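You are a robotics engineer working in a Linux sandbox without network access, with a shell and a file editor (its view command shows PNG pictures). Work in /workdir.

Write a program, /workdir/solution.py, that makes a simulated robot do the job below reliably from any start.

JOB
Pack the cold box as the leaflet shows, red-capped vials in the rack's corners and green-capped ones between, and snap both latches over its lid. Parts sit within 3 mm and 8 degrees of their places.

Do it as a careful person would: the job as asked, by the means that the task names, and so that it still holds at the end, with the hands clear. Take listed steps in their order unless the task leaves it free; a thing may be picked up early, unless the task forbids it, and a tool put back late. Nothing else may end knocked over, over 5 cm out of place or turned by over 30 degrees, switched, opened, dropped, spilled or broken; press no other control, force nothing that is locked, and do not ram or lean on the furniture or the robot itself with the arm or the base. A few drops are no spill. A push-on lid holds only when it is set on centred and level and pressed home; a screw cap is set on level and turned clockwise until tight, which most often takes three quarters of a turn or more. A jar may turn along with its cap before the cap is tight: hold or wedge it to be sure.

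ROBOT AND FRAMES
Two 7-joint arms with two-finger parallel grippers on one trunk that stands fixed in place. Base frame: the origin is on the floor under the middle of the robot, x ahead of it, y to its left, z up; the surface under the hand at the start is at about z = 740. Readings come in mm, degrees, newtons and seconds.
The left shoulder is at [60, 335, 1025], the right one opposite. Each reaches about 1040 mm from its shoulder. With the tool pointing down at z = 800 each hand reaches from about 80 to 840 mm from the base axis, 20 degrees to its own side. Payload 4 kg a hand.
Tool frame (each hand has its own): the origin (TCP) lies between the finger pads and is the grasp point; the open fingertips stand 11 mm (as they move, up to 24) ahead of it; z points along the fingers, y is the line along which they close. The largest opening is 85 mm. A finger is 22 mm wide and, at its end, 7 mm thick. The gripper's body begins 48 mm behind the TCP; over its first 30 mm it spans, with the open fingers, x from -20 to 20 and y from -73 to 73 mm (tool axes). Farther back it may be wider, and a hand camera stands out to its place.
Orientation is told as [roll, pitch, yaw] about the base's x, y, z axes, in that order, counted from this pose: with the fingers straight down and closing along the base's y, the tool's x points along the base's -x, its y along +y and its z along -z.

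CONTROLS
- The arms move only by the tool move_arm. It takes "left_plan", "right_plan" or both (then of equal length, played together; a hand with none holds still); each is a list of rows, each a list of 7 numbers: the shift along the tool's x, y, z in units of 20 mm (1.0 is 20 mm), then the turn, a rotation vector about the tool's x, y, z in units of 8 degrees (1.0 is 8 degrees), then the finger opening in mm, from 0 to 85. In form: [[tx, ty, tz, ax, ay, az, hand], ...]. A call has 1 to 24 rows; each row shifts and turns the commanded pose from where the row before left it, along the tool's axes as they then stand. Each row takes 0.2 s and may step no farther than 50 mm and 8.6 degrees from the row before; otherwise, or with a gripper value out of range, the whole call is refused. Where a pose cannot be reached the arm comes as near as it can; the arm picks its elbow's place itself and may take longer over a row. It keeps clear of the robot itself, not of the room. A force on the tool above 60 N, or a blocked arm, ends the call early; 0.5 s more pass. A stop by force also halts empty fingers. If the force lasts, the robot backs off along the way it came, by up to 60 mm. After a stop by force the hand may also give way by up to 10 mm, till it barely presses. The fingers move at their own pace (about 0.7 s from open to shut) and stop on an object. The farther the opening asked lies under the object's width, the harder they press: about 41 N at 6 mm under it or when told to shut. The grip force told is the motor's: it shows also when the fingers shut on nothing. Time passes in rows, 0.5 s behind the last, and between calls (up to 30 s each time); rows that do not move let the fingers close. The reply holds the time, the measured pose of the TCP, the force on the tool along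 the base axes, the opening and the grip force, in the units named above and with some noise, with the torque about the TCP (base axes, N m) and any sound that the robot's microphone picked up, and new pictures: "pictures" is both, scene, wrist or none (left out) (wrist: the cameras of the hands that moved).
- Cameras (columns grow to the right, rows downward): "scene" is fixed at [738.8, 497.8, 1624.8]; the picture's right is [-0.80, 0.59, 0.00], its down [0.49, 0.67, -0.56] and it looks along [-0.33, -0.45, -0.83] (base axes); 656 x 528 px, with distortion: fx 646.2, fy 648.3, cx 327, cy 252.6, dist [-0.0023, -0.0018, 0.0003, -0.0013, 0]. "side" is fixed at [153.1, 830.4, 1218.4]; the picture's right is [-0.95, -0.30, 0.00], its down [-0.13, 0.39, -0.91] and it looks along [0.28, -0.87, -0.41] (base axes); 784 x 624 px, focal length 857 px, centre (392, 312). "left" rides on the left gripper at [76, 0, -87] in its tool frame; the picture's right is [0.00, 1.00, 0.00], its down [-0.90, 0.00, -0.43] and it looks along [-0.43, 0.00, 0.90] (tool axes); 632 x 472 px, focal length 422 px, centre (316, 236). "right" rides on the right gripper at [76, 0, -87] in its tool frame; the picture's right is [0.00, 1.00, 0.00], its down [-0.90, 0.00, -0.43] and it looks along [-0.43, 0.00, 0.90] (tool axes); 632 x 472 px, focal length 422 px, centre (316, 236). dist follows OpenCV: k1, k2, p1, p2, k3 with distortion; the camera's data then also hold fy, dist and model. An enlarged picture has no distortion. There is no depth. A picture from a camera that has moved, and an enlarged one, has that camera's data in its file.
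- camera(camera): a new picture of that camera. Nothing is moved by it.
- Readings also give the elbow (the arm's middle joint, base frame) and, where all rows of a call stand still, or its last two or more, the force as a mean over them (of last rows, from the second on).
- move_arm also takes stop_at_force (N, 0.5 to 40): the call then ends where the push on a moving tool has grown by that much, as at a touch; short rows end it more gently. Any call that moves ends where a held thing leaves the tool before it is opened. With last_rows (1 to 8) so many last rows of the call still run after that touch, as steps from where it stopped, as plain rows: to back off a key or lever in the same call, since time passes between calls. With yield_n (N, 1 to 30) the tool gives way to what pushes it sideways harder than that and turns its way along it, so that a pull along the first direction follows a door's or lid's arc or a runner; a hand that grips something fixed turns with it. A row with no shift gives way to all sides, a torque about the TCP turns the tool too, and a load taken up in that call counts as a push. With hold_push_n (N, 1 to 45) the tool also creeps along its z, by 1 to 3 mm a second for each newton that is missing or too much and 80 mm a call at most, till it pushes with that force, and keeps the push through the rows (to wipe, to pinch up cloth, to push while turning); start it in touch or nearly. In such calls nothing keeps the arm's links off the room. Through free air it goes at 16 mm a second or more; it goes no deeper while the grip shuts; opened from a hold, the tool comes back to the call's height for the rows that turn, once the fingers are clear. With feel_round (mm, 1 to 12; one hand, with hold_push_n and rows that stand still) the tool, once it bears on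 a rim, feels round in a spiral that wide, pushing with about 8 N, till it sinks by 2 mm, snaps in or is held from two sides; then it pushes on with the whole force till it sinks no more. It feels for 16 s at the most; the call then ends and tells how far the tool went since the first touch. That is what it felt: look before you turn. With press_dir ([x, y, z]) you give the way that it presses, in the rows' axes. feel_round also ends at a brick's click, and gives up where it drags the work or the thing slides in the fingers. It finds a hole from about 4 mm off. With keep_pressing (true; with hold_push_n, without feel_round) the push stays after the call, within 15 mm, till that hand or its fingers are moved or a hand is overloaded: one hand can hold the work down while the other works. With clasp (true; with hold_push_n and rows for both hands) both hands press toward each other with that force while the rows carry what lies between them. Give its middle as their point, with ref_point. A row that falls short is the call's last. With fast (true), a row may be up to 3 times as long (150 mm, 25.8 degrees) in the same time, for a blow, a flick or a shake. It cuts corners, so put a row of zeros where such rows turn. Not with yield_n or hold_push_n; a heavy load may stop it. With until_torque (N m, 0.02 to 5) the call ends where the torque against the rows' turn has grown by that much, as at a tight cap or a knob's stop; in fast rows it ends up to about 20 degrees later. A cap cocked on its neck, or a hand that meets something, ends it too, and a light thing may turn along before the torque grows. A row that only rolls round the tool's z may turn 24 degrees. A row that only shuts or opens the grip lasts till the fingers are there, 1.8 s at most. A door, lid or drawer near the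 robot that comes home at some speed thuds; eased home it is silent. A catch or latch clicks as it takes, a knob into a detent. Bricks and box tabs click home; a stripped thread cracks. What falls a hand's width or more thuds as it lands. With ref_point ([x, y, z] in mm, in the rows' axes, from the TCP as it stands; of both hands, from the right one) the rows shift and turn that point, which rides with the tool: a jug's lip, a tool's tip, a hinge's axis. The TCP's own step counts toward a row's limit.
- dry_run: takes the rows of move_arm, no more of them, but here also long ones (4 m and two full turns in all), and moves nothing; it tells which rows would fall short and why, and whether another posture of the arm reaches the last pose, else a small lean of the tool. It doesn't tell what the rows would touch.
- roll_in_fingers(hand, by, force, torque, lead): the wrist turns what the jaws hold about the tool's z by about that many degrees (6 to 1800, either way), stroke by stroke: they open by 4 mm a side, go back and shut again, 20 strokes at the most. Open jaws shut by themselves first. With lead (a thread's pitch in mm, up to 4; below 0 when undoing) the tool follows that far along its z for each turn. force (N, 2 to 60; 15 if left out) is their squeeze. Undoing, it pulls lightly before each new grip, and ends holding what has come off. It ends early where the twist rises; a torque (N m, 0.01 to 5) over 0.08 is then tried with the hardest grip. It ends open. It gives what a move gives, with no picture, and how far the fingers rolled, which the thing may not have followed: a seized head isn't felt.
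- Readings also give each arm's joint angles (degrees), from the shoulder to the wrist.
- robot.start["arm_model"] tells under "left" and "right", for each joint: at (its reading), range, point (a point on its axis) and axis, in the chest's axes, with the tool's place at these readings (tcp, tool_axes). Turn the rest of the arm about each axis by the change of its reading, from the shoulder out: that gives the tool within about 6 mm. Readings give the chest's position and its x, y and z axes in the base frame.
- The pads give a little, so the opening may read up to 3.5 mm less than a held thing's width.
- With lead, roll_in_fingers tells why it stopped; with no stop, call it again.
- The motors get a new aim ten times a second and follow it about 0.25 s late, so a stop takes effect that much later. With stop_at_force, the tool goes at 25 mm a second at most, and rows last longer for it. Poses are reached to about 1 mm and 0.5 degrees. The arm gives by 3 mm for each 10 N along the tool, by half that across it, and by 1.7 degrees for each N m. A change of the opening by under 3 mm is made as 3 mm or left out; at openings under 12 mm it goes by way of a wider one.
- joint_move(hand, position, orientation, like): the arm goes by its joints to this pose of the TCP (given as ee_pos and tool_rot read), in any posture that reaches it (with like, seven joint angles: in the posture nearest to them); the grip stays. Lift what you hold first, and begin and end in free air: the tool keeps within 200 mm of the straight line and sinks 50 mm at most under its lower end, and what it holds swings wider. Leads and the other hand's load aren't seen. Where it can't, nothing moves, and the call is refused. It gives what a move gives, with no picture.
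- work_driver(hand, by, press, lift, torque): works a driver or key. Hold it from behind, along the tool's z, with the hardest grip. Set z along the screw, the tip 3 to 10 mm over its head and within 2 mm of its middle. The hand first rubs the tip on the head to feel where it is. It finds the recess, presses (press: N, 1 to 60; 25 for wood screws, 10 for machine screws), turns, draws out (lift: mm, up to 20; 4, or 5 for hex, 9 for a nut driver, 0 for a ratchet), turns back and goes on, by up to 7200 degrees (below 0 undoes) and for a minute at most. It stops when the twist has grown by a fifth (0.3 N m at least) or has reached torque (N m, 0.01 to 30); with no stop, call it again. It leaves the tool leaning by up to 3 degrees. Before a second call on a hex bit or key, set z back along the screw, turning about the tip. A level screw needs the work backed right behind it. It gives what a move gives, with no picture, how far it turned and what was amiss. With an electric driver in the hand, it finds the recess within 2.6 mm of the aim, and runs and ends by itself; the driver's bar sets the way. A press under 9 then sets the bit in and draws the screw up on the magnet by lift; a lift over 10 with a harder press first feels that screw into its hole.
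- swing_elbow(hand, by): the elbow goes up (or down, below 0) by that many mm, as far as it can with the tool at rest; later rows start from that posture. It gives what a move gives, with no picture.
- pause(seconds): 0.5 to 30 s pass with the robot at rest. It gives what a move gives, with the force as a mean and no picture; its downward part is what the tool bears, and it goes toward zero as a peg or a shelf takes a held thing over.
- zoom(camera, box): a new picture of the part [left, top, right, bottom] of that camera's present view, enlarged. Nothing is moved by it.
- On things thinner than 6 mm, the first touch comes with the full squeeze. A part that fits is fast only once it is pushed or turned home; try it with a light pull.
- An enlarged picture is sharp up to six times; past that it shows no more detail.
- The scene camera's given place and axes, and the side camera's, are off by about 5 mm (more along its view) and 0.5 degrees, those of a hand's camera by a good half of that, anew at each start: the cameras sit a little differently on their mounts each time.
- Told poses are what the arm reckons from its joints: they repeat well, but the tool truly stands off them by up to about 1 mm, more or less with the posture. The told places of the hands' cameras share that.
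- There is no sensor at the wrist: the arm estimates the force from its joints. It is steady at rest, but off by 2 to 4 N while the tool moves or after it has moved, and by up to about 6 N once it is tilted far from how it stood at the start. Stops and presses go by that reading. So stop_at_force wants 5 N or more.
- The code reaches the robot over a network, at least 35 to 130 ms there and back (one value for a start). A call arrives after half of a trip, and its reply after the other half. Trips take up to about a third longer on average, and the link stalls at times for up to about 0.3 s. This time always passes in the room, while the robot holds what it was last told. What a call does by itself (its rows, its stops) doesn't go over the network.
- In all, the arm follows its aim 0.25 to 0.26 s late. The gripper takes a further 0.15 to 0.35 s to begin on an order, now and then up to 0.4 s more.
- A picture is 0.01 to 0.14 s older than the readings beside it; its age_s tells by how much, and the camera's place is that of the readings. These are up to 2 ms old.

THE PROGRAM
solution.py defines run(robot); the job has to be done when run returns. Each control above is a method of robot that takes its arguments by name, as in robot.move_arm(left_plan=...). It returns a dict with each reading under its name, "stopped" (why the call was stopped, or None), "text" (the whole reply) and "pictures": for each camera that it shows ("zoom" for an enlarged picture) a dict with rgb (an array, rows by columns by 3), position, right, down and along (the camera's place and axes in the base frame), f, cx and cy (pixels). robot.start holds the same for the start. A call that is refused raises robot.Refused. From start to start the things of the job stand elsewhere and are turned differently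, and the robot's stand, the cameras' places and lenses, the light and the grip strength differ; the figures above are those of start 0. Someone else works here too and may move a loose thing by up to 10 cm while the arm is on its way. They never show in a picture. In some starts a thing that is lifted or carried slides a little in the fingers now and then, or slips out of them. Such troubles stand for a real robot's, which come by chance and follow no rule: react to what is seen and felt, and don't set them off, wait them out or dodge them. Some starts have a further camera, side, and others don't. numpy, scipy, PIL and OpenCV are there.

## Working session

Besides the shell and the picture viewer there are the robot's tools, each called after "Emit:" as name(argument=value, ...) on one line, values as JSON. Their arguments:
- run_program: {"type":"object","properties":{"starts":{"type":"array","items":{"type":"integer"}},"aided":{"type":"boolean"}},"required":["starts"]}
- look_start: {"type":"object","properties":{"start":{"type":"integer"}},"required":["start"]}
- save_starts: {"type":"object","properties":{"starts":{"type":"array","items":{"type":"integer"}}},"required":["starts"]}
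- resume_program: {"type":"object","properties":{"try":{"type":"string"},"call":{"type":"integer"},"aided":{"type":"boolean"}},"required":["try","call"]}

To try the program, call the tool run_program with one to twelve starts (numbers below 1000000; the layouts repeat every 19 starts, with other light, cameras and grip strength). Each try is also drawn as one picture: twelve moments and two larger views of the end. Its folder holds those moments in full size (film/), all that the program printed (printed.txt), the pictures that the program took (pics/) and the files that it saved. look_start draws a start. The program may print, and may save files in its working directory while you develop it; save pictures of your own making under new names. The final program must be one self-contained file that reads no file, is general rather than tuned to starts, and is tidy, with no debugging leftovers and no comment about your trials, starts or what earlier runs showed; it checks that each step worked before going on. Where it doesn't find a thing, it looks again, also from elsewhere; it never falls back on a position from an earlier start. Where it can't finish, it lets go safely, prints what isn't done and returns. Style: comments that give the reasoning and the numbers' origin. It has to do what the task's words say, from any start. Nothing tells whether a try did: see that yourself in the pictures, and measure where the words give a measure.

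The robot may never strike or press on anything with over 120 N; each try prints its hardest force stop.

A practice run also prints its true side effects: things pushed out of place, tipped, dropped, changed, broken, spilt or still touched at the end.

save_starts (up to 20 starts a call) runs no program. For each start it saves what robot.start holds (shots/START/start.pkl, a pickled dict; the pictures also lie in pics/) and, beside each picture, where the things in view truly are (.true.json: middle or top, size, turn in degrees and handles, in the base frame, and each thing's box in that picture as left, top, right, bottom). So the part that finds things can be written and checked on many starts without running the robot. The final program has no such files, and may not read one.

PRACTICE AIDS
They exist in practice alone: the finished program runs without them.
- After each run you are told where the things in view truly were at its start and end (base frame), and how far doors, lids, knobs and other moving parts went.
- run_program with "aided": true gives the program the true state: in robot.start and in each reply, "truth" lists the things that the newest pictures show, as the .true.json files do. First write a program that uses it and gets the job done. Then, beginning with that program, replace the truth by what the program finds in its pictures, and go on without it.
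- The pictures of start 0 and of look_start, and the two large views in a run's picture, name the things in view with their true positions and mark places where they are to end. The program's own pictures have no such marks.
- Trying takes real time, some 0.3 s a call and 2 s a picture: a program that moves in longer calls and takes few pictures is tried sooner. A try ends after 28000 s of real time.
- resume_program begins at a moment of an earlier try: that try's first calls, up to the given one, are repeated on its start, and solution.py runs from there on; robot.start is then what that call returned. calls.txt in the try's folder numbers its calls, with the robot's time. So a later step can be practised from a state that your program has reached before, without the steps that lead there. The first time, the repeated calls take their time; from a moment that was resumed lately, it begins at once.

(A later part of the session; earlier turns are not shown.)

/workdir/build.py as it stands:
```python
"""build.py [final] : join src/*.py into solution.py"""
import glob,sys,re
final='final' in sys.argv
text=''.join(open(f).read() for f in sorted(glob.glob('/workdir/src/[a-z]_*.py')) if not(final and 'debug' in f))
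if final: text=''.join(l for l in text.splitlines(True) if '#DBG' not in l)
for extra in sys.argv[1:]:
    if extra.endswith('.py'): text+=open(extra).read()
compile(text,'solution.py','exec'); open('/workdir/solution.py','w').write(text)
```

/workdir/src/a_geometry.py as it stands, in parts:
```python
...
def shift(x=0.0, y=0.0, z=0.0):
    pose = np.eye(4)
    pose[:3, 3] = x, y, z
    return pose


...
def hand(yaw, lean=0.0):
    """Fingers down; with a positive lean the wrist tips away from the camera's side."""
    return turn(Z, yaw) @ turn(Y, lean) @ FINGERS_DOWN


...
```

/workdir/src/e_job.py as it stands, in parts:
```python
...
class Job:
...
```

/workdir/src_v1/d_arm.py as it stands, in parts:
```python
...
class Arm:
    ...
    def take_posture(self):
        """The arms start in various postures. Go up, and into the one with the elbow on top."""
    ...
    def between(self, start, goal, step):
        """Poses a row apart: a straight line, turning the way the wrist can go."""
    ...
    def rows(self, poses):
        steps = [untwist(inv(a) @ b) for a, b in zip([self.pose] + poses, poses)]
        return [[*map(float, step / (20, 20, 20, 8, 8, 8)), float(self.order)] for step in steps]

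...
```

```bash
cd /workdir && cat src/e_job.py
```

```text
# ---------------------------------------------------------------- the job

# How a part is held: the hand's lean, and how far the pads stand off the part's axis to that side.
Hold = namedtuple("Hold", "lean offset")
UPRIGHT = Hold(0, 0)
# Where a part goes. base: the packed part that carries it (None: the box); seat: its pose on that;
# short: how far above the seat it is let go. Its way narrows at gaps: each has a height above the
# seat, the play to each side there, and how far to keep outward.
Place = namedtuple("Place", "base seat gaps short")
Gap = namedtuple("Gap", "height play aside", defaults=(0,))


def grasp_pose(kind, pose, yaw, hold):
    return (shift(*pose[:3, 3]) @ turn(Z, yaw) @ shift(hold.offset, 0, kind.tips) @ hand(0, hold.lean)
            @ shift(z=-fingertip(kind.width)))


class Job:
    def __init__(self, robot):
        self.robot = robot
        self.left, self.right = Arm(robot, "left"), Arm(robot, "right")
        self.box = None
        self.loose = {kind: [] for kind in PARTS}      # where the parts on the table were last seen
        self.packed = {kind: [] for kind in PARTS}     # poses in the box's frame

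    # ------------------------------------------------------------ finding the box

    def above(self, below=25.0):
        """The TCP's height at which what hangs that far below it clears the box by 22 mm."""
        return self.box[2, 3] + RIM + 22 + below

    def park(self, arm):
        """Off to the arm's own side, where it sees that half of the mat and is out of the other's way."""
        goal = shift(np.clip(self.box[0, 3] - 70, 380, 520), self.box[1, 3] + 330 * arm.side, 1060) @ hand(90 * arm.side)
        if norm(goal[:3, 3] - arm.pose[:3, 3]) > 20:
            arm.travel(goal, self.above())

    def use(self, arm):
        self.park(self.right if arm is self.left else self.left)
        return arm

    def find_box(self):
        """Roughly, from the fixed cameras or, failing that, by sweeping the left hand over the table."""
        ground = 748.0      # the table at about 740 and its mat; calibration measures it

        def views():
            for name in ("scene", "side"):
                if name in self.robot.start["pictures"]:
                    picture = self.robot.start["pictures"][name]
                    pose = shift(*picture["position"])
                    pose[:3, :3] = np.array([picture[axis] for axis in ("right", "down", "along")]).T
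                    yield View(picture, pose, white_balance(picture["rgb"]))
            for x, y in ((520, 60), (480, -60), (380, 200), (560, 200), (380, 0)):
                self.left.move(shift(x, y, 1130) @ hand(90, 15))
                yield self.left.look()

        for view in views():
            for found in detect(view, BOX, ground, (520, 0), 420, doubt=4):
                DBG.snap("box"); DBG.log("box", found.pose[:3, 3], yaw_of(found.pose), found[1:])  #DBG
                self.box = shift(*found.pose[:2, 3], ground) @ turn(Z, wrap(yaw_of(found.pose), 90))
                return
        raise Trouble("the cold box was not found")

    def calibrate(self, arm):
        """Find the camera's true mount and the box's pose from four views of the liner's rim.
        The leans all bring the wrist toward the shoulder, so a far box stays in reach. The
        steps aside tell a rolled camera from a turned box."""
        self.use(arm)
        for _ in range(3):
            views, poses = [], []
            for yaw, lean, distance, aside in ((90, 12, 270, 45), (10, -12, 240, 0), (90, 0, 235, -45), (180, 15, 235, 0)):
                goal = arm.pose_to_see(apply(self.box, (0, 0, LINER)), yaw * arm.side, lean, distance)
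                arm.travel(goal @ shift(y=-aside * arm.side), self.above())
                if not views:
                    arm.gains = white_balance(arm.look().picture["rgb"])
                view = arm.look()
                DBG.keep("cal", view)  #DBG
                for found in detect(view, BOX, self.box[2, 3], self.box[:2, 3], 260):
                    pose = found.pose @ turn(Z, wrap(yaw_of(found.pose), 90) - yaw_of(found.pose))
                    self.box = shift(*pose[:2, 3], self.box[2, 3]) @ turn(Z, yaw_of(pose))
                    views.append(view)
                    poses.append(fit(BOX, pose, [view], (3, 3, 3, 1, 1, 1), (2,)).pose)
            if len(views) == 4 and self.solve_mount(arm, views, poses):
                return
        raise Trouble(f"the {arm.name} camera could not be calibrated")

    def solve_mount(self, arm, views, poses):
        """The unknowns are the mount, the box's pose and each view's own small error, every one
        in units of how far it is expected to be off."""
        sightings = [sight(view, BOX, pose, 2) for view, pose in zip(views, poses)]

        def solution(p):
            return (NOMINAL_MOUNT @ twist(p[:6] * (3, 3, 3, 0.3, 0.3, 0.3)),
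                    self.box @ shift(*(20 * p[6:9])) @ turn(Z, 5 * p[9]))

        def residuals(p):
            mount, box = solution(p)
            for view, error in zip(views, p[10:].reshape(-1, 6)):
                view.pose = view.tool @ twist(error * (0.25, 0.25, 0.25, 0.05, 0.05, 0.05)) @ mount
            # An edge is found to 0.4 pixels; one that is much farther off is some other edge.
            return np.r_[np.arcsinh(misses(sightings, box) / 0.4), p]

        solved = least_squares(residuals, np.zeros(10 + 6 * len(views)), method="lm", max_nfev=400)
        DBG.log("mount", arm.name, untwist(inv(NOMINAL_MOUNT) @ solution(solved.x)[0]).round(2).tolist(), "own", abs(solved.x[10:]).max().round(1), np.percentile(abs(solved.fun), [50, 90]).round(2).tolist(), solution(solved.x)[1][:3, 3], round(yaw_of(solution(solved.x)[1]), 2))  #DBG
        # Views that disagree mean that the box was moved between them.
        if abs(solved.x[10:]).max() > 5 or np.percentile(abs(solved.fun), 90) > 1.8:
            return False
        arm.mount, arm.box = solution(solved.x)
        self.box = arm.box
        return True

    def refit_box(self, arm, view, blocks=()):
        """Update the box's pose from a view; gives whether the box is in it where it was thought to be."""
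        found = fit(BOX, arm.box, [view], level_leeway(BOX, 2, 1), (5, 2), blocks=blocks)
        DBG.snap("box"); DBG.log("box refit", untwist(inv(arm.box) @ found.pose)[[0, 1, 2, 5]].round(2).tolist(), np.round(found[1:], 2).tolist())  #DBG
        if found.quality < 0.7 or found.seen < 20:
            return False
        arm.box = self.box = found.pose
        return True

    # ------------------------------------------------------------ finding the parts

    def note_parts(self, view, kinds=PARTS):
        """Bring the list of loose parts up to date with a view; gives those seen in it."""
        blocks, seen = BOX.blocks(self.box), {}
        middle = view.eye + view.pose[:3, 2] * (self.box[2, 3] - view.eye[2]) / view.pose[2, 2]
        span = min(380, 0.9 * (view.eye[2] - self.box[2, 3]))
        for kind in kinds:
            wanted = kind.count - len(self.packed[kind])
            seen[kind] = [f.pose for f in detect(view, kind, self.box[2, 3], middle, span, blocks)] if wanted else []
            # A part that this view doesn't show is still an obstacle, unless it has turned up elsewhere.
            rest = [pose for pose in self.loose[kind] if all(apart(pose, new) > 14 for new in seen[kind])]
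            rest.sort(key=lambda pose: bool(view.sees(apply(pose, [(0, 0, kind.height)]), blocks, 20)[0]))
            self.loose[kind] = (seen[kind] + rest)[:wanted]
        return seen

    def look_down_on(self, arm, point, distance):
        """A view from straight above the point, in whichever way the arm can get there."""
        for lean in (15, 5, -5):
            for yaw in (90, 45, 135, 0, 180):
                goal = arm.pose_to_see(point, yaw * arm.side, lean, distance)
                if arm.reaches(goal):
                    arm.travel(goal, self.above())
                    return arm.look()
        raise Trouble(f"the {arm.name} arm cannot look at {np.round(point[:2])}")

    def survey(self, arm):
        for x, y in ((-120, 110), (-50, 290)):
            view = self.look_down_on(arm, apply(self.box, (x, y * arm.side, 0)), 390)
            self.note_parts(view)
            DBG.keep("survey", view)  #DBG
        DBG.log("survey", {k.name: [(*p[:3, 3].round().tolist(), round(yaw_of(p))) for p in v] for k, v in self.loose.items()})  #DBG

    def locate(self, arm, kind, choose):
        """Look at the part that `choose` takes from those known; gives its pose."""
        for attempt in range(4):
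            if attempt or not self.loose[kind]:
                self.survey(arm)
            if self.loose[kind]:
                known = choose(self.loose[kind])
                view = self.look_down_on(arm, known[:3, 3], 270)
                DBG.keep("look", view, kind=kind.name)  #DBG
                seen = [pose for pose in self.note_parts(view)[kind] if apart(pose, known) < 60]
                if seen:
                    return min(seen, key=lambda pose: apart(pose, known)), view
        raise Trouble(f"no {kind.name} was found")

    # ------------------------------------------------------------ taking a part

    def clearance(self, kind, pose, grasp):
        """How far the open gripper stays from everything but the part, on its way down."""
        points = apply(grasp, gripper_points(kind.width + 12))
        things = [(BOX, self.box), (LEAFLET, self.box @ LEAFLET_AT)]
        things += [(k, p) for k in PARTS for p in self.loose[k] if k is not kind or apart(p, pose) > 14]
        return gap(points, [b for k, p in things for b in k.blocks(p, 0)]).min()

    def best_grasp(self, arm, kind, pose, holds):
        """The hand's yaw and hold with the most room; of those with 12 mm, the one nearest to its present yaw."""
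        yaws = yaw_of(pose) + np.array([0, 180]) if kind is PACK else np.arange(0, 360, 15)
        options = []
        for hold in holds:
            for yaw in yaws:
                grasp = grasp_pose(kind, pose, yaw, hold)
                in_sight = not hidden((grasp @ arm.mount)[:3, 3], apply(pose, Z * [[kind.height]]), BOX.blocks(self.box, 9))[0]
                if in_sight and arm.reaches(grasp) and arm.reaches(shift(z=130) @ grasp):
                    room = self.clearance(kind, pose, grasp)
                    options.append((min(room, 12) - abs(arm.yaw(grasp) - arm.yaw(arm.pose)) / 60, room, yaw, hold))
        if not options or max(options)[1] < 0:
            raise Trouble(f"there is no room to take the {kind.name}")
        DBG.log("grasp", kind.name, pose[:3, 3], round(yaw_of(pose), 1), max(options)[1:])  #DBG
        return max(options)[2:]

    def take(self, arm, kind, holds, choose):
        """Find a part and close the fingers on it. Gives the hold."""
        for _ in range(5):
            pose, first = self.locate(arm, kind, choose)
            yaw, hold = self.best_grasp(arm, kind, pose, holds)
            arm.order = kind.width + 12
            # Someone may move it while the arm is on its way: look again from just above and from beside it.
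            views, blocks = [first], BOX.blocks(self.box)
            for rise in (kind.height - kind.tips + 22, 0):
                goal = shift(z=rise) @ grasp_pose(kind, pose, yaw, hold)
                if rise:
                    arm.travel(goal, self.above())
                elif not arm.move(goal, step=5, touch=10):
                    break
                views.append(arm.look())
                found = fit(kind, pose, views[-1:], level_leeway(kind, 2), blocks=blocks)
                DBG.snap("pick"); DBG.log("pick", rise, found.pose[:3, 3], round(yaw_of(found.pose), 1), np.round(found[1:], 2).tolist())  #DBG
                DBG.keep("pick", views[-1], kind=kind.name, item=found.pose)  #DBG
                if found.quality < 0.5 or apart(found.pose, pose) > 5:
                    break
                pose = fit(kind, found.pose, views, level_leeway(kind, 2, 3), (3, 2), blocks=blocks).pose
                DBG.log("   all", pose[:3, 3], round(yaw_of(pose), 1))  #DBG
            else:
                arm.settle(grasp_pose(kind, pose, yaw, hold), (0, 0, fingertip(kind.width)), 0.7)
                arm.grip(0)
                DBG.log("closed", arm.opening, arm.force)  #DBG
                if abs(arm.opening - kind.width) < 4:
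                    self.loose[kind] = [p for p in self.loose[kind] if apart(p, pose) > 14]
                    # Closing has brought the part to the middle between the pads; it still stands upright.
                    held = inv(arm.pose) @ pose
                    arm.holding, arm.held = kind, shift(y=-apply(held, (0, 0, kind.tips + 3))[1]) @ held
                    view = arm.look()
                    found = fit(kind, arm.load, [view], level_leeway(kind, 1), (4, 2), blocks=blocks)
                    DBG.snap("closed"); DBG.log("grasped", untwist(inv(arm.load) @ found.pose), np.round(found[1:], 2).tolist())  #DBG
                    arm.held = inv(arm.pose) @ found.pose
                    self.keep(arm, view, "grasped")  #DBG
                    return hold
                arm.grip(kind.width + 12)
            arm.move(shift(z=self.above() - arm.pose[2, 3]) @ arm.pose)
        raise Trouble(f"the {kind.name} could not be taken")

    def lift(self, arm):
        """Raise the part above the box; one that lies under an open latch is drawn out first."""
        goals = [shift(z=12) @ arm.pose]
        if arm.holding in (COVER, LID):
            rim = apply(arm.load, np.vstack([edge.points for edge in rectangle(*arm.holding.solids[0][:2], 0)]))
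            away = self.box[:3, 1] * np.sign(apply(inv(self.box), arm.load[:3, 3])[1])
            way = next(d for d in range(0, 120, 4) if gap(rim + d * away, BOX.blocks(self.box)).min() > 7)
            goals += [shift(*(way * away)) @ goals[0]] * (way > 0)
        arm.move(*goals, step=8)
        arm.move(shift(z=self.above(0) - arm.load[2, 3]) @ arm.pose, step=25)

    def keep(self, arm, view, tag):  #DBG
        DBG.keep(tag, view, kind=arm.holding and arm.holding.name, held=arm.held, box=arm.box, packed={k.name: v for k, v in self.packed.items()})  #DBG

    # ------------------------------------------------------------ putting it in

    def contents(self, arm, but=None):
        """Blocks for what hides things inside the box: its walls and what is packed."""
        blocks = [block(arm.box @ turn(Z, yaw), (63.5, 83), (-83, 83), (0, RIM)) for yaw in range(0, 360, 90)]
        return blocks + [b for kind in PARTS if kind is not but for pose in self.packed[kind]
                         for b in kind.blocks(arm.box @ pose)]

    def check_load(self, arm, view):
        """See how the part lies in the fingers now. Between the pads it can slide two ways and
        turn two ways. The pose known so far is kept unless another fits clearly better."""
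        kind, blocks = arm.holding, self.contents(arm)
        if kind in CLOSE_UP:
            view = arm.look_closer(view, apply(arm.load, [(x, y, z) for x in (-18, 18) for y in (-18, 18) for z in (-4, 40)]))
            self.keep(arm, view, "zoom")  #DBG
        pads = arm.pose @ shift(z=fingertip(kind.width) - 4)
        upright = pads[:3, :3].T @ arm.load[:3, 2]
        pads = pads @ turn(Y, math.degrees(math.atan2(upright[0], upright[2])))
        leeway = (3, 0.4, 3, 0.5, 4, 4 if kind.period else 0)
        options = dict(pivot=pads, blocks=blocks, edges=CLOSE_UP.get(kind))
        best = still = fit(kind, arm.load, [view], np.zeros(6), (2,), **options)
        for x, tip in ((0, 0), (-3, 0), (3, 0), (0, -7), (0, 7), (-3, -7), (3, 7), (3, -7), (-3, 7)):
            if best.quality > 0.85:
                break
            found = fit(kind, pads @ shift(x) @ turn(Y, tip) @ inv(pads) @ arm.load, [view], leeway, (8, 4, 2), **options)
            if found.quality > max(0.6, best.quality + 0.12 * (best is still)):
                best = found
                DBG.snap("slid")  #DBG
        if best is still: fit(kind, arm.load, [view], np.zeros(6), (2,), **options); DBG.snap("load")  #DBG
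        DBG.log("load", round(still.quality, 2), *([] if best is still else ["SLID", untwist(inv(arm.load) @ best.pose), np.round(best[1:], 2).tolist()]), arm.opening)  #DBG
        arm.held = inv(arm.pose) @ best.pose

    def measure_base(self, arm, kind, view):
        """The rack and the cover have play in the box, so their holes and ring are measured anew."""
        found = fit(kind, arm.box @ self.packed[kind][0], [view], level_leeway(kind, 0.7, 0.3), (5, 3, 2),
                    blocks=self.contents(arm, kind) + arm.holding.blocks(arm.load),
                    edges=COVER.edges[:2] if kind is COVER else None)
        DBG.snap("base"); DBG.log("base", untwist(inv(arm.box) @ found.pose)[[0, 1, 2, 5]].round(2).tolist(), np.round(found[1:], 2).tolist())  #DBG
        if found.quality > 0.6:
            self.packed[kind][0] = inv(arm.box) @ found.pose

    def seat_of(self, arm, place, yaw):
        """Where the held part belongs, turned so that the hand comes nearest to this yaw."""
        seat = arm.box @ (self.packed[place.base][0] if place.base else np.eye(4)) @ place.seat
        lacking, period = wrap(yaw - yaw_of(seat @ inv(arm.held))), arm.holding.period
        return seat @ turn(Z, lacking - wrap(lacking, period) if period else lacking)

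    def lower(self, arm, place, seat):
        """Let the part down to its seat, lining it up 3 mm above each narrow gap; gives whether it got there."""
        for narrows in place.gaps:
            outward = arm.box[:3, :3] @ place.seat[:3, 0]
            goal = shift(*(narrows.aside * outward + (narrows.height + 3) * Z)) @ seat @ inv(arm.held)
            if not arm.move(goal, step=5, touch=8):
                return False
            arm.settle(goal, arm.held[:3, 3], narrows.play / 2)
        arm.move(shift(z=seat[2, 3] + place.short - arm.load[2, 3]) @ arm.pose, step=3, touch=7)
        DBG.log("lowered", untwist(inv(seat) @ arm.load), arm.force)  #DBG
        return arm.load[2, 3] - seat[2, 3] < place.short + 3

    def let_go(self, arm):
        kind, arm.holding = arm.holding, None
        arm.grip(kind.width + 4.5)
        arm.move(shift(z=15) @ arm.pose, shift(z=max(30, self.above() - arm.pose[2, 3])) @ arm.pose, step=25)

    def put(self, arm, place, yaw):
        kind = arm.holding
        self.lift(arm)
        for _ in range(3):
            seat = self.seat_of(arm, place, yaw)
            hover = shift(z=self.above(0) - seat[2, 3]) @ seat @ inv(arm.held)
            arm.travel(hover, hover[2, 3])
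            view = arm.look()
            self.keep(arm, view, "hover")  #DBG
            self.check_load(arm, view)
            # Cover and lid hide the box; it was measured just before they were taken.
            if kind not in (COVER, LID):
                self.refit_box(arm, view, kind.blocks(arm.load))
            if place.base:
                self.measure_base(arm, place.base, view)
            seat = self.seat_of(arm, place, yaw)
            if self.lower(arm, place, seat):
                self.let_go(arm)
                view = arm.look()
                self.keep(arm, view, "placed")  #DBG
                found = fit(kind, seat, [view], level_leeway(kind, 1, 2), (5, 3, 2), blocks=self.contents(arm))
                DBG.snap("placed"); DBG.log("placed", untwist(inv(seat) @ found.pose), np.round(found[1:], 2).tolist())  #DBG
                self.packed[kind].append(inv(arm.box) @ seat)
                return
            self.keep(arm, arm.look(), "blocked")  #DBG
            arm.move(shift(z=hover[2, 3] - arm.pose[2, 3]) @ arm.pose, step=15)
        raise Trouble(f"the {kind.name} did not go in")

    def pack(self, arm, kind, place, holds, choose=lambda poses: poses[0]):
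        """Take a part and put it in its place. `holds` gives the hand's yaw there for each way to hold it."""
        self.use(arm)
        for _ in range(3):
            try:
                if kind in (COVER, LID):
                    arm.travel(arm.pose_to_see(apply(arm.box, (0, 0, LINER)), holds[UPRIGHT], 0, 225), self.above())
                    self.refit_box(arm, arm.look())
                hold = self.take(arm, kind, holds, choose)
                return self.put(arm, place, holds[hold])
            except Dropped:
                DBG.log("DROPPED", kind.name, arm.pose[:3, 3], apply(inv(arm.box), arm.load[:3, 3]))  #DBG
                self.keep(arm, arm.look(), "dropped"); self.robot.camera(camera="scene")  #DBG
                arm.move(shift(z=max(10, self.above() - arm.pose[2, 3])) @ arm.pose, step=25)
                arm.grip(60)
                self.keep(arm, self.look_down_on(arm, np.r_[arm.pose[:2, 3], self.box[2, 3]], 300), "dropped")  #DBG
        raise Trouble(f"the {kind.name} kept slipping")

    # ------------------------------------------------------------ the steps

    def holds_for(self, arm, outward, lean, offset):
        """The two ways to lean toward the box's middle over a place that lies in the direction `outward`."""
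        outward += yaw_of(self.box)
        ways = {Hold(lean, offset): outward + 180, Hold(-lean, -offset): outward}
        middle = shift(*self.box[:2, 3], self.above())
        return {hold: yaw for hold, yaw in ways.items() if 25 < (yaw - arm.heading(middle)) % 360 < 335}

    def pack_coolant(self):
        # Keep off the wall at the rim; past the ribs, keep to it, since it can only guide.
        gaps = Gap(RIM - FLOOR, 2.5, -2), Gap(POSTS - FLOOR, 1.2, -0.3), Gap(GUIDES - FLOOR, 0.9, 0.2)
        for outward in (90, 0, 180, 270):
            self.pack(self.left, PACK, Place(None, turn(Z, outward) @ shift(SLOT, 0, FLOOR), gaps, 0),
                      self.holds_for(self.left, outward, 8, 4),
                      lambda poses: min(poses, key=lambda pose: norm(pose[:3, 3] - self.left.shoulder)))

    def pack_rack(self):
        gaps = Gap(PACK.height, 3), Gap(GUIDES - FLOOR, 0.8)
        self.pack(self.left, RACK, Place(None, shift(z=FLOOR), gaps, 0), {UPRIGHT: 90})

    def pack_vials(self, arm, kind, directions, lean, offset):
        for outward in directions:
            x, y = PITCH * np.round(turn(Z, outward - yaw_of(self.packed[RACK][0]))[:2, 0])
            self.pack(arm, kind, Place(RACK, shift(x, y, HOLE_FLOOR), (Gap(RACK_TOP - HOLE_FLOOR, 0.5),), 5),
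                      self.holds_for(arm, outward, lean, offset),
                      lambda poses: max(poses, key=lambda pose: apart(pose, self.box)))

    def pack_cover(self):
        self.pack(self.left, COVER, Place(None, shift(z=POSTS), (Gap(RIM - POSTS, 1),), -0.5), {UPRIGHT: 90})

    def pack_logger(self):
        self.pack(self.right, LOGGER, Place(COVER, shift(z=PLATE), (Gap(RING_TOP - PLATE, 0.5),), -0.5), {UPRIGHT: -90})

    def pack_lid(self):
        self.pack(self.right, LID, Place(None, shift(z=RIM - PLUG), (Gap(PLUG, 0.8),), -1), {UPRIGHT: -90})

    def snap_latch(self, arm):
        """Swing the latch on the arm's side up with shut fingers; past 75 degrees it snaps over by itself."""
        def corner_at(outward, up, lean=65):
            # The fingers point at the box, 25 degrees down; this is their upper front corner.
            return arm.box @ shift(0, arm.side * outward, up) @ hand(90 * arm.side, lean) @ shift(-11, 0, -fingertip(0))

        def toward(angle):
            return np.array([math.cos(math.radians(angle)), math.sin(math.radians(angle))])

        self.use(arm)
        arm.order = 0.0
        # The lip rides 10 mm behind that corner, on its own arc: pushed straight up it would jam.
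        arc = [HINGE + LIP * toward(a) - 10 * toward(max(a, 25)) for a in np.linspace(-56, 84, 15)]
        for _ in range(3):
            # Lean over by stages, so that the elbow is kept up.
            for lean in (15, 40, 65):
                arm.travel(corner_at(165, 165, lean), self.above(0))
            view = arm.look()
            found = fit(LID, arm.box @ self.packed[LID][0], [view], level_leeway(LID, 3, 0.5), (8, 4, 2))
            DBG.snap("lid"); DBG.log("lid", untwist(inv(arm.box @ self.packed[LID][0]) @ found.pose), np.round(found[1:], 2).tolist()); self.keep(arm, view, "latch")  #DBG
            if found.quality > 0.6:
                arm.box = self.box = found.pose @ inv(self.packed[LID][0])
            arm.heard = []
            if arm.move(corner_at(152, 41), corner_at(105, 41), step=8, touch=15):
                arm.send(arm.rows([corner_at(*point) for point in arc]), stop_at_force=20)
                DBG.log("latch", apply(inv(arm.box) @ arm.pose, (11, 0, 24.5)), arm.force, arm.heard)  #DBG
            _, outward, up = apply(inv(arm.box) @ arm.pose, (11, 0, fingertip(0)))
            arm.move(corner_at(155, up), corner_at(155, 150), step=15)
            view = arm.look()
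            self.keep(arm, view, "latched")  #DBG
            if any("click" in sound for sound in arm.heard):
                return
        raise Trouble(f"the {arm.name} latch did not snap")

    def work(self):
        for arm in (self.right, self.left):
            arm.take_posture()
        self.find_box()
        for arm in (self.right, self.left):
            self.calibrate(arm)
            self.survey(arm)
        self.pack_coolant()
        self.pack_rack()
        self.pack_vials(self.right, RED, (45, 135, 225, 315), 15, 5)
        self.pack_vials(self.left, GREEN, (0, 90, 180, 270), 8, 0)
        self.pack_cover()
        self.pack_logger()
        self.pack_lid()
        for arm in (self.right, self.left):
            self.snap_latch(arm)
        self.park(self.left)


def run(robot):
    try:
        Job(robot).work()
    except Trouble as trouble:
        print("Not done:", trouble)
```

```bash
cd /workdir && cat dev/p_search.py; echo ------; cat dev/p_grasp.py; echo ------; cat dev/t_search.py dev/t_grasp.py dev/scenes.py dev/lib.py dev/kin.py; echo -----; cat dev/x_mess.py
```

```text
def wall(size, low, high, channel="any"):
    return uprights(size, size, low, high, size, channel)

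def inside_of(box):
    blocks = [block(box, (-64, 64), (-64, 64), (0, FLOOR))]
    for side in (box @ turn(Z, yaw) for yaw in range(0, 360, 90)):
        blocks += [block(side, (63.5, 83), (-83, 83), (0, RIM)), block(side, (43.5, 64), (43.5, 64), (0, POSTS)),
                   block(side, (37, 43.5), (37, 43.5), (0, GUIDES))]
    return blocks

FALLEN = {
    PACK: ("icy", 28, merged(PACK.edges + wall(7.4, 58, 67))),
    RACK: ("grey mask", 19, merged(RACK.edges + rectangle(39.5, 39.5, 0, -Z) + uprights(39.5, 39.5, 1, 18, 1) + [circle(7.8, 64, Z, 1)])),
    RED: ("red mask", 36.5, merged(CLOSE_UP[RED] + wall(8, 2, 21) + [circle(8, 0, -Z, 1)])),
    GREEN: ("green mask", 36.5, merged(CLOSE_UP[GREEN] + wall(8, 2, 21) + [circle(8, 0, -Z, 1)])),
    COVER: ("grey mask", 4, merged(COVER.edges + rectangle(63, 63, 0, -Z))),
    LOGGER: ("yellow mask", 8, merged(LOGGER.edges + wall(23, 2, 14, "yellow"))),
    LID: ("blue mask", 38, LID.edges)}

RESTS = {PACK: [(0, 0, 0), (90, 0, 0), (0, 90, 0)], RED: [(0, 0, 0), (90, 0, 0)], GREEN: [(0, 0, 0), (90, 0, 0)], LOGGER: [(0, 0, 0), (90, 0, 0)], RACK: [(0, 0, 0), (0, 0, 0), (90, 0, 0)]}
def sample(image, pixels):
    pixels = np.float32(pixels)
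    return cv2.remap(image, pixels[..., 0], pixels[..., 1], cv2.INTER_LINEAR, borderMode=cv2.BORDER_REPLICATE)

def depth_map(view, blocks):
    h, w = view.rgb.shape[:2]
    pixels = np.dstack(np.meshgrid(np.arange(0, w, 3), np.arange(0, h, 3)))
    rays = np.dstack([(pixels - view.centre) / view.focal, np.ones(pixels.shape[:2])])
    depth = first_hit(view.eye, apply(view.pose, rays), view.blocks + blocks)
    depth[[0, -1]] = depth[:, [0, -1]] = 0
    return np.float32(np.minimum(depth, 1e3))

def search(kind, views, centre, span, ground, blocks, hiding):
    mask, middle, edges = FALLEN[kind]
    depths = [depth_map(view, hiding) for view in views]
    random = np.random.default_rng(0)
    def visible(view, depth, points):
        return (points - view.eye) @ view.pose[:3, 2] < sample(depth, view.project(points) / 3) + 4
    for view in views:
        view.channels["grey mask"] = np.float32(view.channel("hsv")[..., 1] < 0.15)
        view.channels["log"] = np.log(cv2.GaussianBlur(view.rgb, (0, 0), 0.7) + 0.05)
    points = random.uniform((centre[0] - span, centre[1] - span, ground - 5), (centre[0] + span, centre[1] + span, ground + 150), (1000, 1000, 3))
    votes = sum(visible(view, depth, points) * (3 * sample(cv2.dilate(view.channel(mask), np.ones((3, 3))), view.project(points)) - 2) for view, depth in zip(views, depths))
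    points = points[votes > 1.5]
    points = points[:60000]; points = points[gap(points, blocks) > 2]
    if len(points) == 0: return []
    n = 12000
    rests = np.array(RESTS.get(kind, [(0, 0, 0)]))
    turns = (Rotation.from_rotvec(np.outer(random.uniform(-180, 180, n), Z), degrees=True)
             * Rotation.from_rotvec(random.normal(size=(n, 3)) * random.choice([0, 10, 35], (n, 1)), degrees=True)
             * Rotation.from_rotvec(rests[random.integers(len(rests), size=n)], degrees=True))
    seeds = np.c_[points[random.integers(len(points), size=n)], turns.as_rotvec(degrees=True)]
    hx, hy, r, top = kind.solids[0]
    core = np.array([(x * (hx - r * 0.7 - 2), y * (hy - r * 0.7 - 2), z) for x in (-1, 0, 1) for y in (-1, 0, 1) for z in (2, top / 2, top - 2)] + [(0, 0, kind.height - 3)])
    near = [b for b in blocks if gap(points[:500], [b]).min() < 2 * kind.size + 40]
    def score(rows, scale):
        poses = twist(rows) @ shift(z=-middle)
        step = max(0.8, scale * min(kind.size / 4, 7))
        total = np.zeros(len(rows))
        for view, depth in zip(views, depths):
            eyes = apply(inv(poses), [view.eye])
            for edge in edges:
                points, out, shown = outline(edge, eyes)
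                inner, outer = (apply(poses, points + sign * step * out) for sign in (-1, 1))
                shown &= visible(view, depth, inner)
                inner, outer = view.project(inner), view.project(outer)
                if edge.channel == "any":
                    contrast = norm(sample(view.channel("log"), inner) - sample(view.channel("log"), outer), axis=-1) / 0.35
                    if kind is PACK: contrast = np.minimum(contrast, 1) * np.where(edge.points[:, 2] < 57, sample(view.channel(mask), inner), 2 - 2 * sample(view.channel("pale mask"), inner))
                else:
                    contrast = (sample(view.channel(edge.channel), inner) - sample(view.channel(edge.channel), outer)) / 0.08
                length = norm(np.cross(edge.along, unit(points - eyes)), axis=-1)
                total += np.sum(shown * length * (np.clip(contrast, -0.5, 2 if kind is PACK and edge.channel == "any" else 1) - 0.4), 1)
        body = apply(poses, core)
        sunk = np.maximum(-gap(body, near), ground - 8 - body[..., 2]).clip(0)
        return total - 3 * sunk.sum(1) - 1000 * (kind in (RACK, COVER, LID)) * (poses[:, 2, 2] < -0.3)
    rows, marks = evolve(score, seeds, np.array([1, 1, 1.5, 0, 0, 0]) * min(8, kind.size / 3) + (0, 0, 0, 15, 15, 15))
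    found = []
    for pose, mark in zip(twist(rows[:4]) @ shift(z=-middle), marks):
        found.append((fit(kind, pose, views, (2, 2, 2, 4, 4, 4 if kind.period else 0), (3, 2), blocks=hiding, edges=edges), mark))
    return found
------
RING = [turn(Z, yaw)[:3, 0] for yaw in range(0, 360, 30)]
def ups_of(kind):
    if kind in (PACK, RACK): return np.array([Z, Y, -Y, X, -X]), np.array([8, 4, 4, 0, 0])
    if kind.period: return np.array([Z]), np.array([8])
    return np.array([Z] + RING), np.array([8] + [0] * 12)

def corners(kind):
    return np.array([(sx * (hx - r) + r * d[0], sy * (hy - r) + r * d[1], z) for hx, hy, r, top in kind.solids
                     for d in RING for sx, sy in [np.sign(d[:2] + 1e-6)] for z in (0, top)])

Pinch = namedtuple("Pinch", "frame width half round")
def pinches(kind):
    """frame: y along the closing line, origin in the middle of the solid"""
    out = []; below = 0
    for hx, hy, r, top in kind.solids:
        side = np.array([hx - r, hy - r, (top - below) / 2])
        middle = shift(z=(top + below) / 2)
        if r: out.append(Pinch(middle, 2 * r, np.array([0, 0, side[2] - 3]), True))
        else:
            out += [Pinch(middle @ turn(Z, yaw), 2 * w, np.array([l - 7, 0, side[2] - 7]).clip(0), False) for yaw, w, l in ((0, hy, hx), (180, hy, hx), (90, hx, hy), (270, hx, hy))]
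        out += [Pinch(shift(z=top / 2) @ turn(X, s * 90), top, np.array([hx - 0.3 * r - 7, 0, hy - 0.3 * r - 7]).clip(0), False) for s in (-1, 1)]
        below = top
    return [p for p in out if p.width < 83]

def plan_grasps(kind, pose, blocks, ground):
    ups, merits = ups_of(kind); floor = (corners(kind) @ ups.T).min(0)
    near = [b for b in blocks if gap(pose[:3, 3], [b]) < 260]
    own = kind.blocks(pose, 0); found = []
    random = np.random.default_rng(0)
    for pinch in pinches(kind):
        if abs((pose @ pinch.frame)[2, 1]) > 0.7 and not pinch.round: continue
        wide = min(85, pinch.width + 30)
        shut = gripper_points(pinch.width); parting = gripper_points(wide) - shut; fingers = shut[:, 2] > -45
        low = np.array([-1e3, -1e3, -pinch.half[0], -pinch.half[2], 2.5, -7, -25, -10, 0.1])
        high = np.array([1e3, 1e3, pinch.half[0], pinch.half[2], 9, 7, 25, 10, 1])
        def tools(rows):
            spin, pitch, u, v, depth, offset, skew, aside, _ = rows.clip(low, high).T; zero = 0 * u
            local = (pinch.frame @ twist(np.c_[u, zero, v, zero, zero, spin * pinch.round]) @ twist(np.c_[zero, zero, zero, zero, pitch, zero])
                    @ twist(np.c_[offset, zero, depth - fingertip(pinch.width), zero, zero, zero]))
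            return local, pose @ local @ twist(np.c_[zero, aside, zero, zero, zero, skew])
        def judge(rows):
            local, world = tools(rows)
            opened = apply(world, shut + parting * rows[:, 8, None, None].clip(0.1, 1))
            points = np.hstack([opened, apply(world, shut[fingers])])
            room = np.minimum(gap(points, near).min(1), points[..., 2].min(1) - ground)
            play = np.min([gap(opened[:, fingers] + Z * rise, own).min(1) for rise in (0, 6, 14, 28)], 0)
            able = ((apply(local, shut) @ ups.T).min(1) > floor + 2.5) & (local[:, :3, 2] @ ups.T < -0.64)
            lean = np.degrees(np.arccos(np.clip(-world[:, 2, 2], -1, 1)))
            merit = np.where(able, merits, -20).max(1)
            off = norm(apply(local, [(0, 0, fingertip(pinch.width) - 5)])[:, 0] - Z * kind.solids[0][3] / 2, axis=1)
            return np.minimum(room, play), merit, lean, off
        def score(rows, scale):
            room, merit, lean, off = judge(rows); rows = rows.clip(low, high)
            return (np.minimum(room, 4) + 5 * np.minimum(room - 1, 0) + merit - np.maximum(lean - 45, 0) - lean / 50 - off / 30 + np.minimum(rows[:, 4], 6) / 5
                    - abs(rows[:, 5:]) @ (0.1, 0.1, 0.25, 0.5))
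        seeds = random.uniform(low, high, (4000, 9))
        seeds = seeds[tools(seeds)[1][:, 2, 2] < -0.65]
        if len(seeds) < 10: continue
        rows, marks = evolve(score, seeds, np.array([12, 12, 5, 5, 2, 3, 8, 3, 0.2]), 24, 4, 12, 300)
        room, merit, lean, off = judge(rows)
        r = rows[0].clip(low, high)
        found.append((marks[0], pinch.width, room[0], merit[0], lean[0], r[6], r[7], r[8] * (wide - pinch.width)))
    return sorted(found, key=lambda f: -f[0])
------
exec(open('/workdir/dev/lib.py').read()); exec(open('/workdir/dev/scenes.py').read())
if 'search' not in globals(): exec(open('/workdir/dev/p_search.py').read())
S=scenes(); ims=[]
KIND={k.name:k for k in PARTS}
def overlay(kind,pose,v,edges,tag):
    fit(kind,pose,[v],np.zeros(6),(2,),edges=edges,blocks=hiding); im=DBG.draw(); cv2.putText(im,tag,(3,20),0,.7,(255,255,0),2); return im
for i in map(int,sys.argv[2:]):
    vs,ds=zip(*[kept(f) for f in S[i][1]]); d=ds[-1]; box=d['box']
    th={}
    for dd in ds:
        for t in (dd['truth']['things'] if isinstance(dd['truth'],dict) else dd['truth']): th[tuple(t['centre'])]=t
    word=S[i][0][1][:-4].split('_')[1]
    tilted=[t for t in th.values() if t.get('tilt',0)>8 and word in t['name']]
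    kind=[k for k in PARTS if k.name in tilted[0]['name']][0] if tilted else [k for k in PARTS if word in k.name][0]
    known=[b for n,ps in d['packed'].items() for p in ps for b in KIND[n].blocks(box@p,0)]+[b for n,ps in d['loose'].items() for p in ps for b in KIND[n].blocks(p,0)]
    blocks=inside_of(box)+known; hiding=blocks+[block(box,(-17,17),(s*83,s*135),(50,85)) for s in(-1,1)]
    t0=time.time(); found=search(kind,list(vs),d['point'],120,box[2,3],blocks,hiding)
    out=[]
    for f,m in found[:3]:
        c=apply(f.pose,(0,0,kind.height/2)); t=min([t for t in th.values() if kind.name in t['name']] or [dict(centre=[0,0,0],tilt=0)],key=lambda t:norm(c-t['centre']))
        out.append(f"m{m:.0f} q{f.quality:.2f} n{f.seen} d{norm(c-t['centre']):.1f} t{tilt_of(f.pose):.0f}/{t['tilt']}")
    print(i,kind.name[:9],f"{time.time()-t0:.0f}s",' | '.join(out),flush=True)
    if found: pickle.dump((kind.name,found[0][0].pose,[tuple(b) for b in blocks],box),open(f'/tmp/stray{i}.pkl','wb'))
    if found: ims+=[overlay(kind,found[0][0].pose,v,FALLEN[kind][2],str(i)) for v in vs[:2]]
mont(ims,sys.argv[1],8,(240,240))
exec(open('/workdir/dev/lib.py').read())
if 'plan_grasps' not in globals(): exec(open('/workdir/dev/p_grasp.py').read())
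KIND={k.name:k for k in PARTS}
for i in sys.argv[1:]:
    name,pose,blocks,box=pickle.load(open(f'/tmp/stray{i}.pkl','rb')); kind=KIND[name]
    blocks=[Block(*b) for b in blocks]+[block(box,(-17,17),(s*83,s*140),(0,85)) for s in(-1,1)]
    t0=time.time(); f=plan_grasps(kind,pose,blocks,box[2,3])
    print(i,name[:9],apply(inv(box)@pose,(0,0,kind.height/2)).round(),round(tilt_of(pose)),f"{time.time()-t0:.0f}s",' | '.join(f"w{x[1]:.0f} room{x[2]:.1f} m{x[3]} l{x[4]:.0f} sk{x[5]:.0f} as{x[6]:.0f} o+{x[7]:.0f}" for x in f[:3]),flush=True)
from collections import OrderedDict
def scenes():
    fs=sorted(glob.glob('/workdir/runs/016_*/v*mess*.pkl')); sc=OrderedDict()
    for f in fs: sc.setdefault((f.split('/')[3],f.split('/')[4].split('_',1)[1]),[]).append(f)
    return list(sc.items())
import glob,pickle,json,sys,time
sys.path.insert(0,'/workdir/dev')
for _f in sorted(glob.glob('/workdir/src/[a-z]_*.py')): exec(compile(open(_f).read(),_f,'exec'))
from mont import mont
np.set_printoptions(precision=2,suppress=True,linewidth=200)
def told(pic):
    T=np.eye(4); U,_,Vt=np.linalg.svd(np.array([pic['right'],pic['down'],pic['along']]).T); T[:3,:3]=U@Vt; T[:3,3]=pic['position']; return T
def kept(f):
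    d=pickle.load(open(f,'rb')); d['pic']['rgb']=cv2.imdecode(d['pic']['rgb'],1)
    return View(d['pic'],d['pose'],d['gains'],d['tool'],[Block(*b[:3],0) for b in d['blocks']]),d
exec(open('/workdir/dev/lib.py').read())
_s=pickle.load(open('/workdir/shots/0/start.pkl','rb'))
def fk(name,q):
    m=_s['arm_model'][name]; T=np.eye(4); pts=[]
    for a,p,ax,qq in zip(m['at'],m['point'],m['axis'],q):
        pts.append(apply(T,p)+(0,0,1024.9))
        T=T@shift(*p)@turn(unit(np.array(ax)),qq-a)@shift(*-np.array(p))
    tool=shift(*m['tcp']); tool[:3,:3]=np.array(m['tool_axes']).T
    U,_,Vt=np.linalg.svd(tool[:3,:3]); tool[:3,:3]=U@Vt
    return shift(z=1024.9)@T@tool,np.array(pts)
def ik(name,pose,like,w=0.01):
    def r(q):
        e=untwist(inv(pose)@fk(name,q)[0]); return np.r_[e[:3],e[3:]*5,(q-like)*w]
    return least_squares(r,np.array(like,float)).x
-----

def run(robot):
    import pickle
    rng = np.random.default_rng(int(robot.start["pictures"]["left"]["rgb"].sum()))
    first = int(rng.choice([0, 0, 1, 2, 3, 4, 5, 6, 8, 9, 11, 13, 13]))
    job = Job(robot); state = dict(n=0, drops=0)
    plain_put = Job.put
    def shots(arm, point, tag):
        for yaw in (10, 110, 210):
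            for lean in (3, 15, -8):
                goal = arm.pose_to_see(point, yaw * arm.side + (0 if arm.side > 0 else 0), lean, 290)
                if arm.reaches(goal):
                    arm.travel(goal, job.above())
                    reply = arm.send(arm.rows([arm.pose]), pictures="wrist")
                    DBG.keep(tag, arm.view_of(reply["pictures"][arm.name]), truth=reply.get("truth"), point=point, box=arm.box,
                             packed={k.name: v for k, v in job.packed.items()}, loose={k.name: v for k, v in job.loose.items()})
                    break
        return reply.get("truth")
    def put(self, arm, place, yaw):
        state["n"] += 1
        if state["n"] <= first: return plain_put(self, arm, place, yaw)
        kind = arm.holding
        self.lift(arm)
        seat = self.seat_of(arm, place, yaw)
        hover = shift(z=self.above(0) - seat[2, 3]) @ seat @ inv(arm.held)
        rows = arm.rows(arm.between(arm.pose, hover, 30))[:23]
        i = int(len(rows) * rng.choice([rng.uniform(0.1, 0.9), rng.uniform(0.75, 1.0)]))
        rows = (rows + [[0.0] * 7] * 3)[:i + 3]
        for r in rows[i:]: r[6] = float(kind.width + 10)
        arm.holding = None; arm.order = 85.0
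        arm.send(rows[:24]); arm.rest(8)
        where = arm.load[:3, 3].copy(); where[2] = self.box[2, 3] + 30
        tag = f"mess{state['drops']}_{kind.name.split()[-1]}"
        DBG.log("let fall", kind.name, apply(inv(arm.box), arm.load[:3, 3]))
        truth = shots(arm, where, tag)
        things = truth["things"] if isinstance(truth, dict) else truth
        DBG.log([(t["name"], t["centre"], t["tilt"]) for t in things if t.get("tilt", 0) > 3])
        state["drops"] += 1
        if state["drops"] >= 4 or kind is LID: raise Trouble("enough")
        if kind in (RACK, COVER): self.packed[kind].append(place.seat)
    Job.put = put
    plain_note = Job.note_parts
    try: job.work()
    except Trouble as t: print(first, t)
```

```bash
cd /workdir && ls runs; ls runs/015 | head -30; nproc; free -g
```

```text
002_start0
003_start0
004_start0
005_start0
006_start0
008_start0
009_start0
010_start0
011_start0
012_start0
013_start1
013_start2
013_start3
013_start4
013_start5
013_start6
014_start10
014_start2
014_start3
014_start4
014_start5
014_start6
014_start7
014_start8
015_start11
015_start12
015_start13
015_start14
015_start15
015_start16
015_start17
015_start18
015_start19
015_start20
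015_start21
015_start9
016_start0
016_start10
016_start11
016_start13
016_start16
016_start2
016_start20
016_start3
016_start5
016_start7
016_start8
016_start9
017_start7
2
               total        used        free      shared  buff/cache   available
Mem:               3           0           3           0           0           3
Swap:              0           0           0ls: cannot access 'runs/015': No such file or directory
```

```bash
cd /workdir && for d in runs/013_* runs/014_* runs/015_*; do echo "$d: $(head -c 200 $d/printed.txt | tr '\n' ' ') | $(grep -c . $d/log.txt) $(grep DROPPED $d/log.txt | cut -c1-110 | tr '\n' ';') $(tail -1 $d/log.txt | cut -c1-60)"; done; ls runs/015_start9 | grep -v -E 'fit|^v' ; cat runs/015_start9/calls.txt | head -20
```

```text
runs/013_start1:  | 253  [431 682s] latch [ -0.1  90.3 126.3] [ 1.  -0.6 -0.2] ['hear
runs/013_start2: Not done: no coolant pack was found  | 9  [44 108s] survey {'coolant pack': [(337.0, 164.0, 750.0, -90
runs/013_start3: Not done: the red-capped vial did not go in  | 134  [262 397s] lowered [-0.3 -0.3 13.3 -0.2 -0.1  0. ] [-0.8 -1.
runs/013_start4: Not done: the left arm fell short of its aim  | 1  [0 0s] box [470.   58.1 756.2] -4.045409541565249 (1.0, 96, 
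runs/013_start5: Not done: the left arm fell short of its aim  | 1  [0 0s] box [527.3  36.5 759. ] 0.22865248541422606 (1.0, 96,
runs/013_start6: Not done: the left arm fell short of its aim  | 3  [14 32s] survey {'coolant pack': [], 'vial rack': [(424.0, 3
runs/014_start10:  | 241  [415 664s] latch [ -0.1  90.9 126.2] [0.1 0.6 0.2] ['heard: 
runs/014_start2:  | 244  [406 683s] latch [  0.2  91.6 126.2] [-1.6  0.5 -2.1] ['hear
runs/014_start3:  | 245  [427 676s] latch [  0.7  91.1 126.3] [ 1.1 -0.9  0.9] ['hear
runs/014_start4:  | 255 [86 168s] DROPPED coolant pack [358.8 261.4 849.8] [-136.1  181.5   17.7]; [429 724s] latch [ -0.3  91.  126.8] [0.4 0.3 0.8] ['heard: 
runs/014_start5:  | 263  [470 743s] latch [ -0.   91.1 126.7] [1.1 1.6 1.3] ['heard: 
runs/014_start6: Not done: no red-capped vial was found  | 150 [62 127s] DROPPED coolant pack [445.2 376.7 850.9] [-136.4  339.9   19.8];[238 386s] DROPPED red-capped vial [584.    4.2 940.3] [ 11.  -31.6 137.4]; [259 419s] survey {'coolant pack': [], 'vial rack': [], 'red
runs/014_start7: Not done: the green-capped vial could not be taken  | 196  [354 560s] pick 30 [374.6 -34.7 746.2] -0.0 [0.0, 0.0, 2.83]
runs/014_start8:  | 251  [438 694s] latch [  0.   90.9 126.9] [2.1 0.4 0.9] ['heard: 
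runs/015_start11: Not done: the right arm was stopped: stopped in row 5 (right hand): the arm was blocked (upper arm on something outside); the commanded pose is now the measured one  | 243  [411 652s] STOP stopped in row 5 (right hand): the arm was b
runs/015_start12:  | 241  [410 646s] latch [ -0.2  91.1 126.6] [-1.3 -1.5 -1.2] ['hear
runs/015_start13:  | 248  [444 712s] latch [ -0.4  91.7 126.5] [-0.4  0.4 -2.2] ['hear
runs/015_start14: Not done: there is no room to take the temperature logger  | 209  [377 606s] placed [ 0.1 -0.6 -0.3  0.   0.  -0.3] [1.0, 149.
runs/015_start15:  | 253 [385 592s] DROPPED lid [ 530.4 -330.2  932.1] [  -3.4 -255.4  132.1]; [434 680s] latch [ -0.2  90.8 126.5] [0.7 1.6 1.7] ['heard: 
runs/015_start16:  | 247  [425 715s] latch [ -0.3  91.9 126.6] [-0.4 -0.3 -0.4] ['hear
runs/015_start17:  | 254 [132 248s] DROPPED vial rack [ 270.3 -114.   960.9] [-158.    -0.4  136.6]; [448 748s] latch [ -0.2  91.  126.6] [-1.2  0.4  0.4] ['hear
runs/015_start18:  | 254 [88 166s] DROPPED coolant pack [395.3 155.9 967.9] [-136.9  232.8  136.7]; [441 701s] latch [  0.   91.4 126.3] [5.6 2.7 1. ] ['heard: 
runs/015_start19:  | 260 [382 596s] DROPPED temperature logger [ 451.7 -100.8  916.4] [ -74.6 -117.3  135. ]; [459 713s] latch [  0.2  91.8 126.7] [ 0.   1.1 -2.3] ['hear
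runs/015_start20:  | 241  [415 675s] latch [  0.2  90.7 126.2] [-1.3 -0.4 -2. ] ['hear
runs/015_start21: Not done: no coolant pack was found  | 35 [44 96s] DROPPED coolant pack [388.1 165.4 968.9] [-80.4 231.9 137. ]; [95 196s] survey {'coolant pack': [(336.0, 97.0, 749.0, -90)
runs/015_start9:  | 245  [424 688s] latch [  0.4  90.5 126.1] [4.1 0.4 0.4] ['heard: 
calls.txt
film
film.png
joints.txt
log.txt
pics
printed.txt
solution.py
1 1.3 s move_arm
2 5.3 s joint_move
3 6.5 s move_arm
4 9.8 s joint_move
5 11.7 s move_arm
6 13.9 s move_arm
7 14.7 s move_arm
8 15.5 s move_arm
9 19.2 s move_arm
10 20.1 s move_arm
11 23.6 s move_arm
12 24.4 s move_arm
13 28.1 s move_arm
14 29.2 s move_arm
15 32.9 s move_arm
16 33.7 s move_arm
17 38.3 s move_arm
18 39.1 s move_arm
19 43.0 s move_arm
20 45.6 s move_arm
```

View /workdir/start0/pics/000_scene.png

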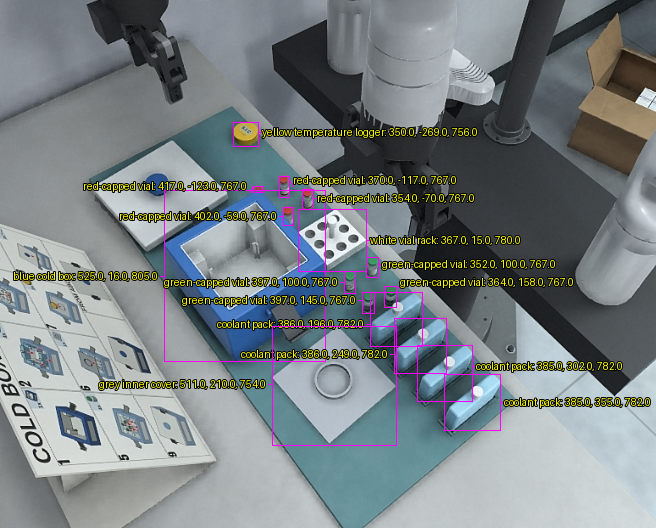

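```bash
cd /workdir && cat > dev/x_dry.py <<'EOF'

def run(robot):
    job = Job(robot)
    arm = job.left
    arm.take_posture()
    for goal in (shift(400, 250, 800) @ hand(90, 45), shift(1200, 250, 800) @ hand(90, 0), shift(400, 250, 790) @ hand(0, -50), shift(300, 100, 790) @ hand(180, 50), shift(450, -250, 790) @ hand(90, 0)):
        poses = arm.between(arm.pose, goal, 45)
        poses = poses[::-1][::math.ceil(len(poses) / 24)][::-1]
        try:
            r = robot.dry_run(left_plan=arm.rows(poses))
            print(len(poses), {k: v for k, v in r.items() if k not in ("pictures",)})
        except robot.Refused as e:
            print("refused", e)
EOF
python3 build.py dev/x_dry.py
```

```text
(no output)
```

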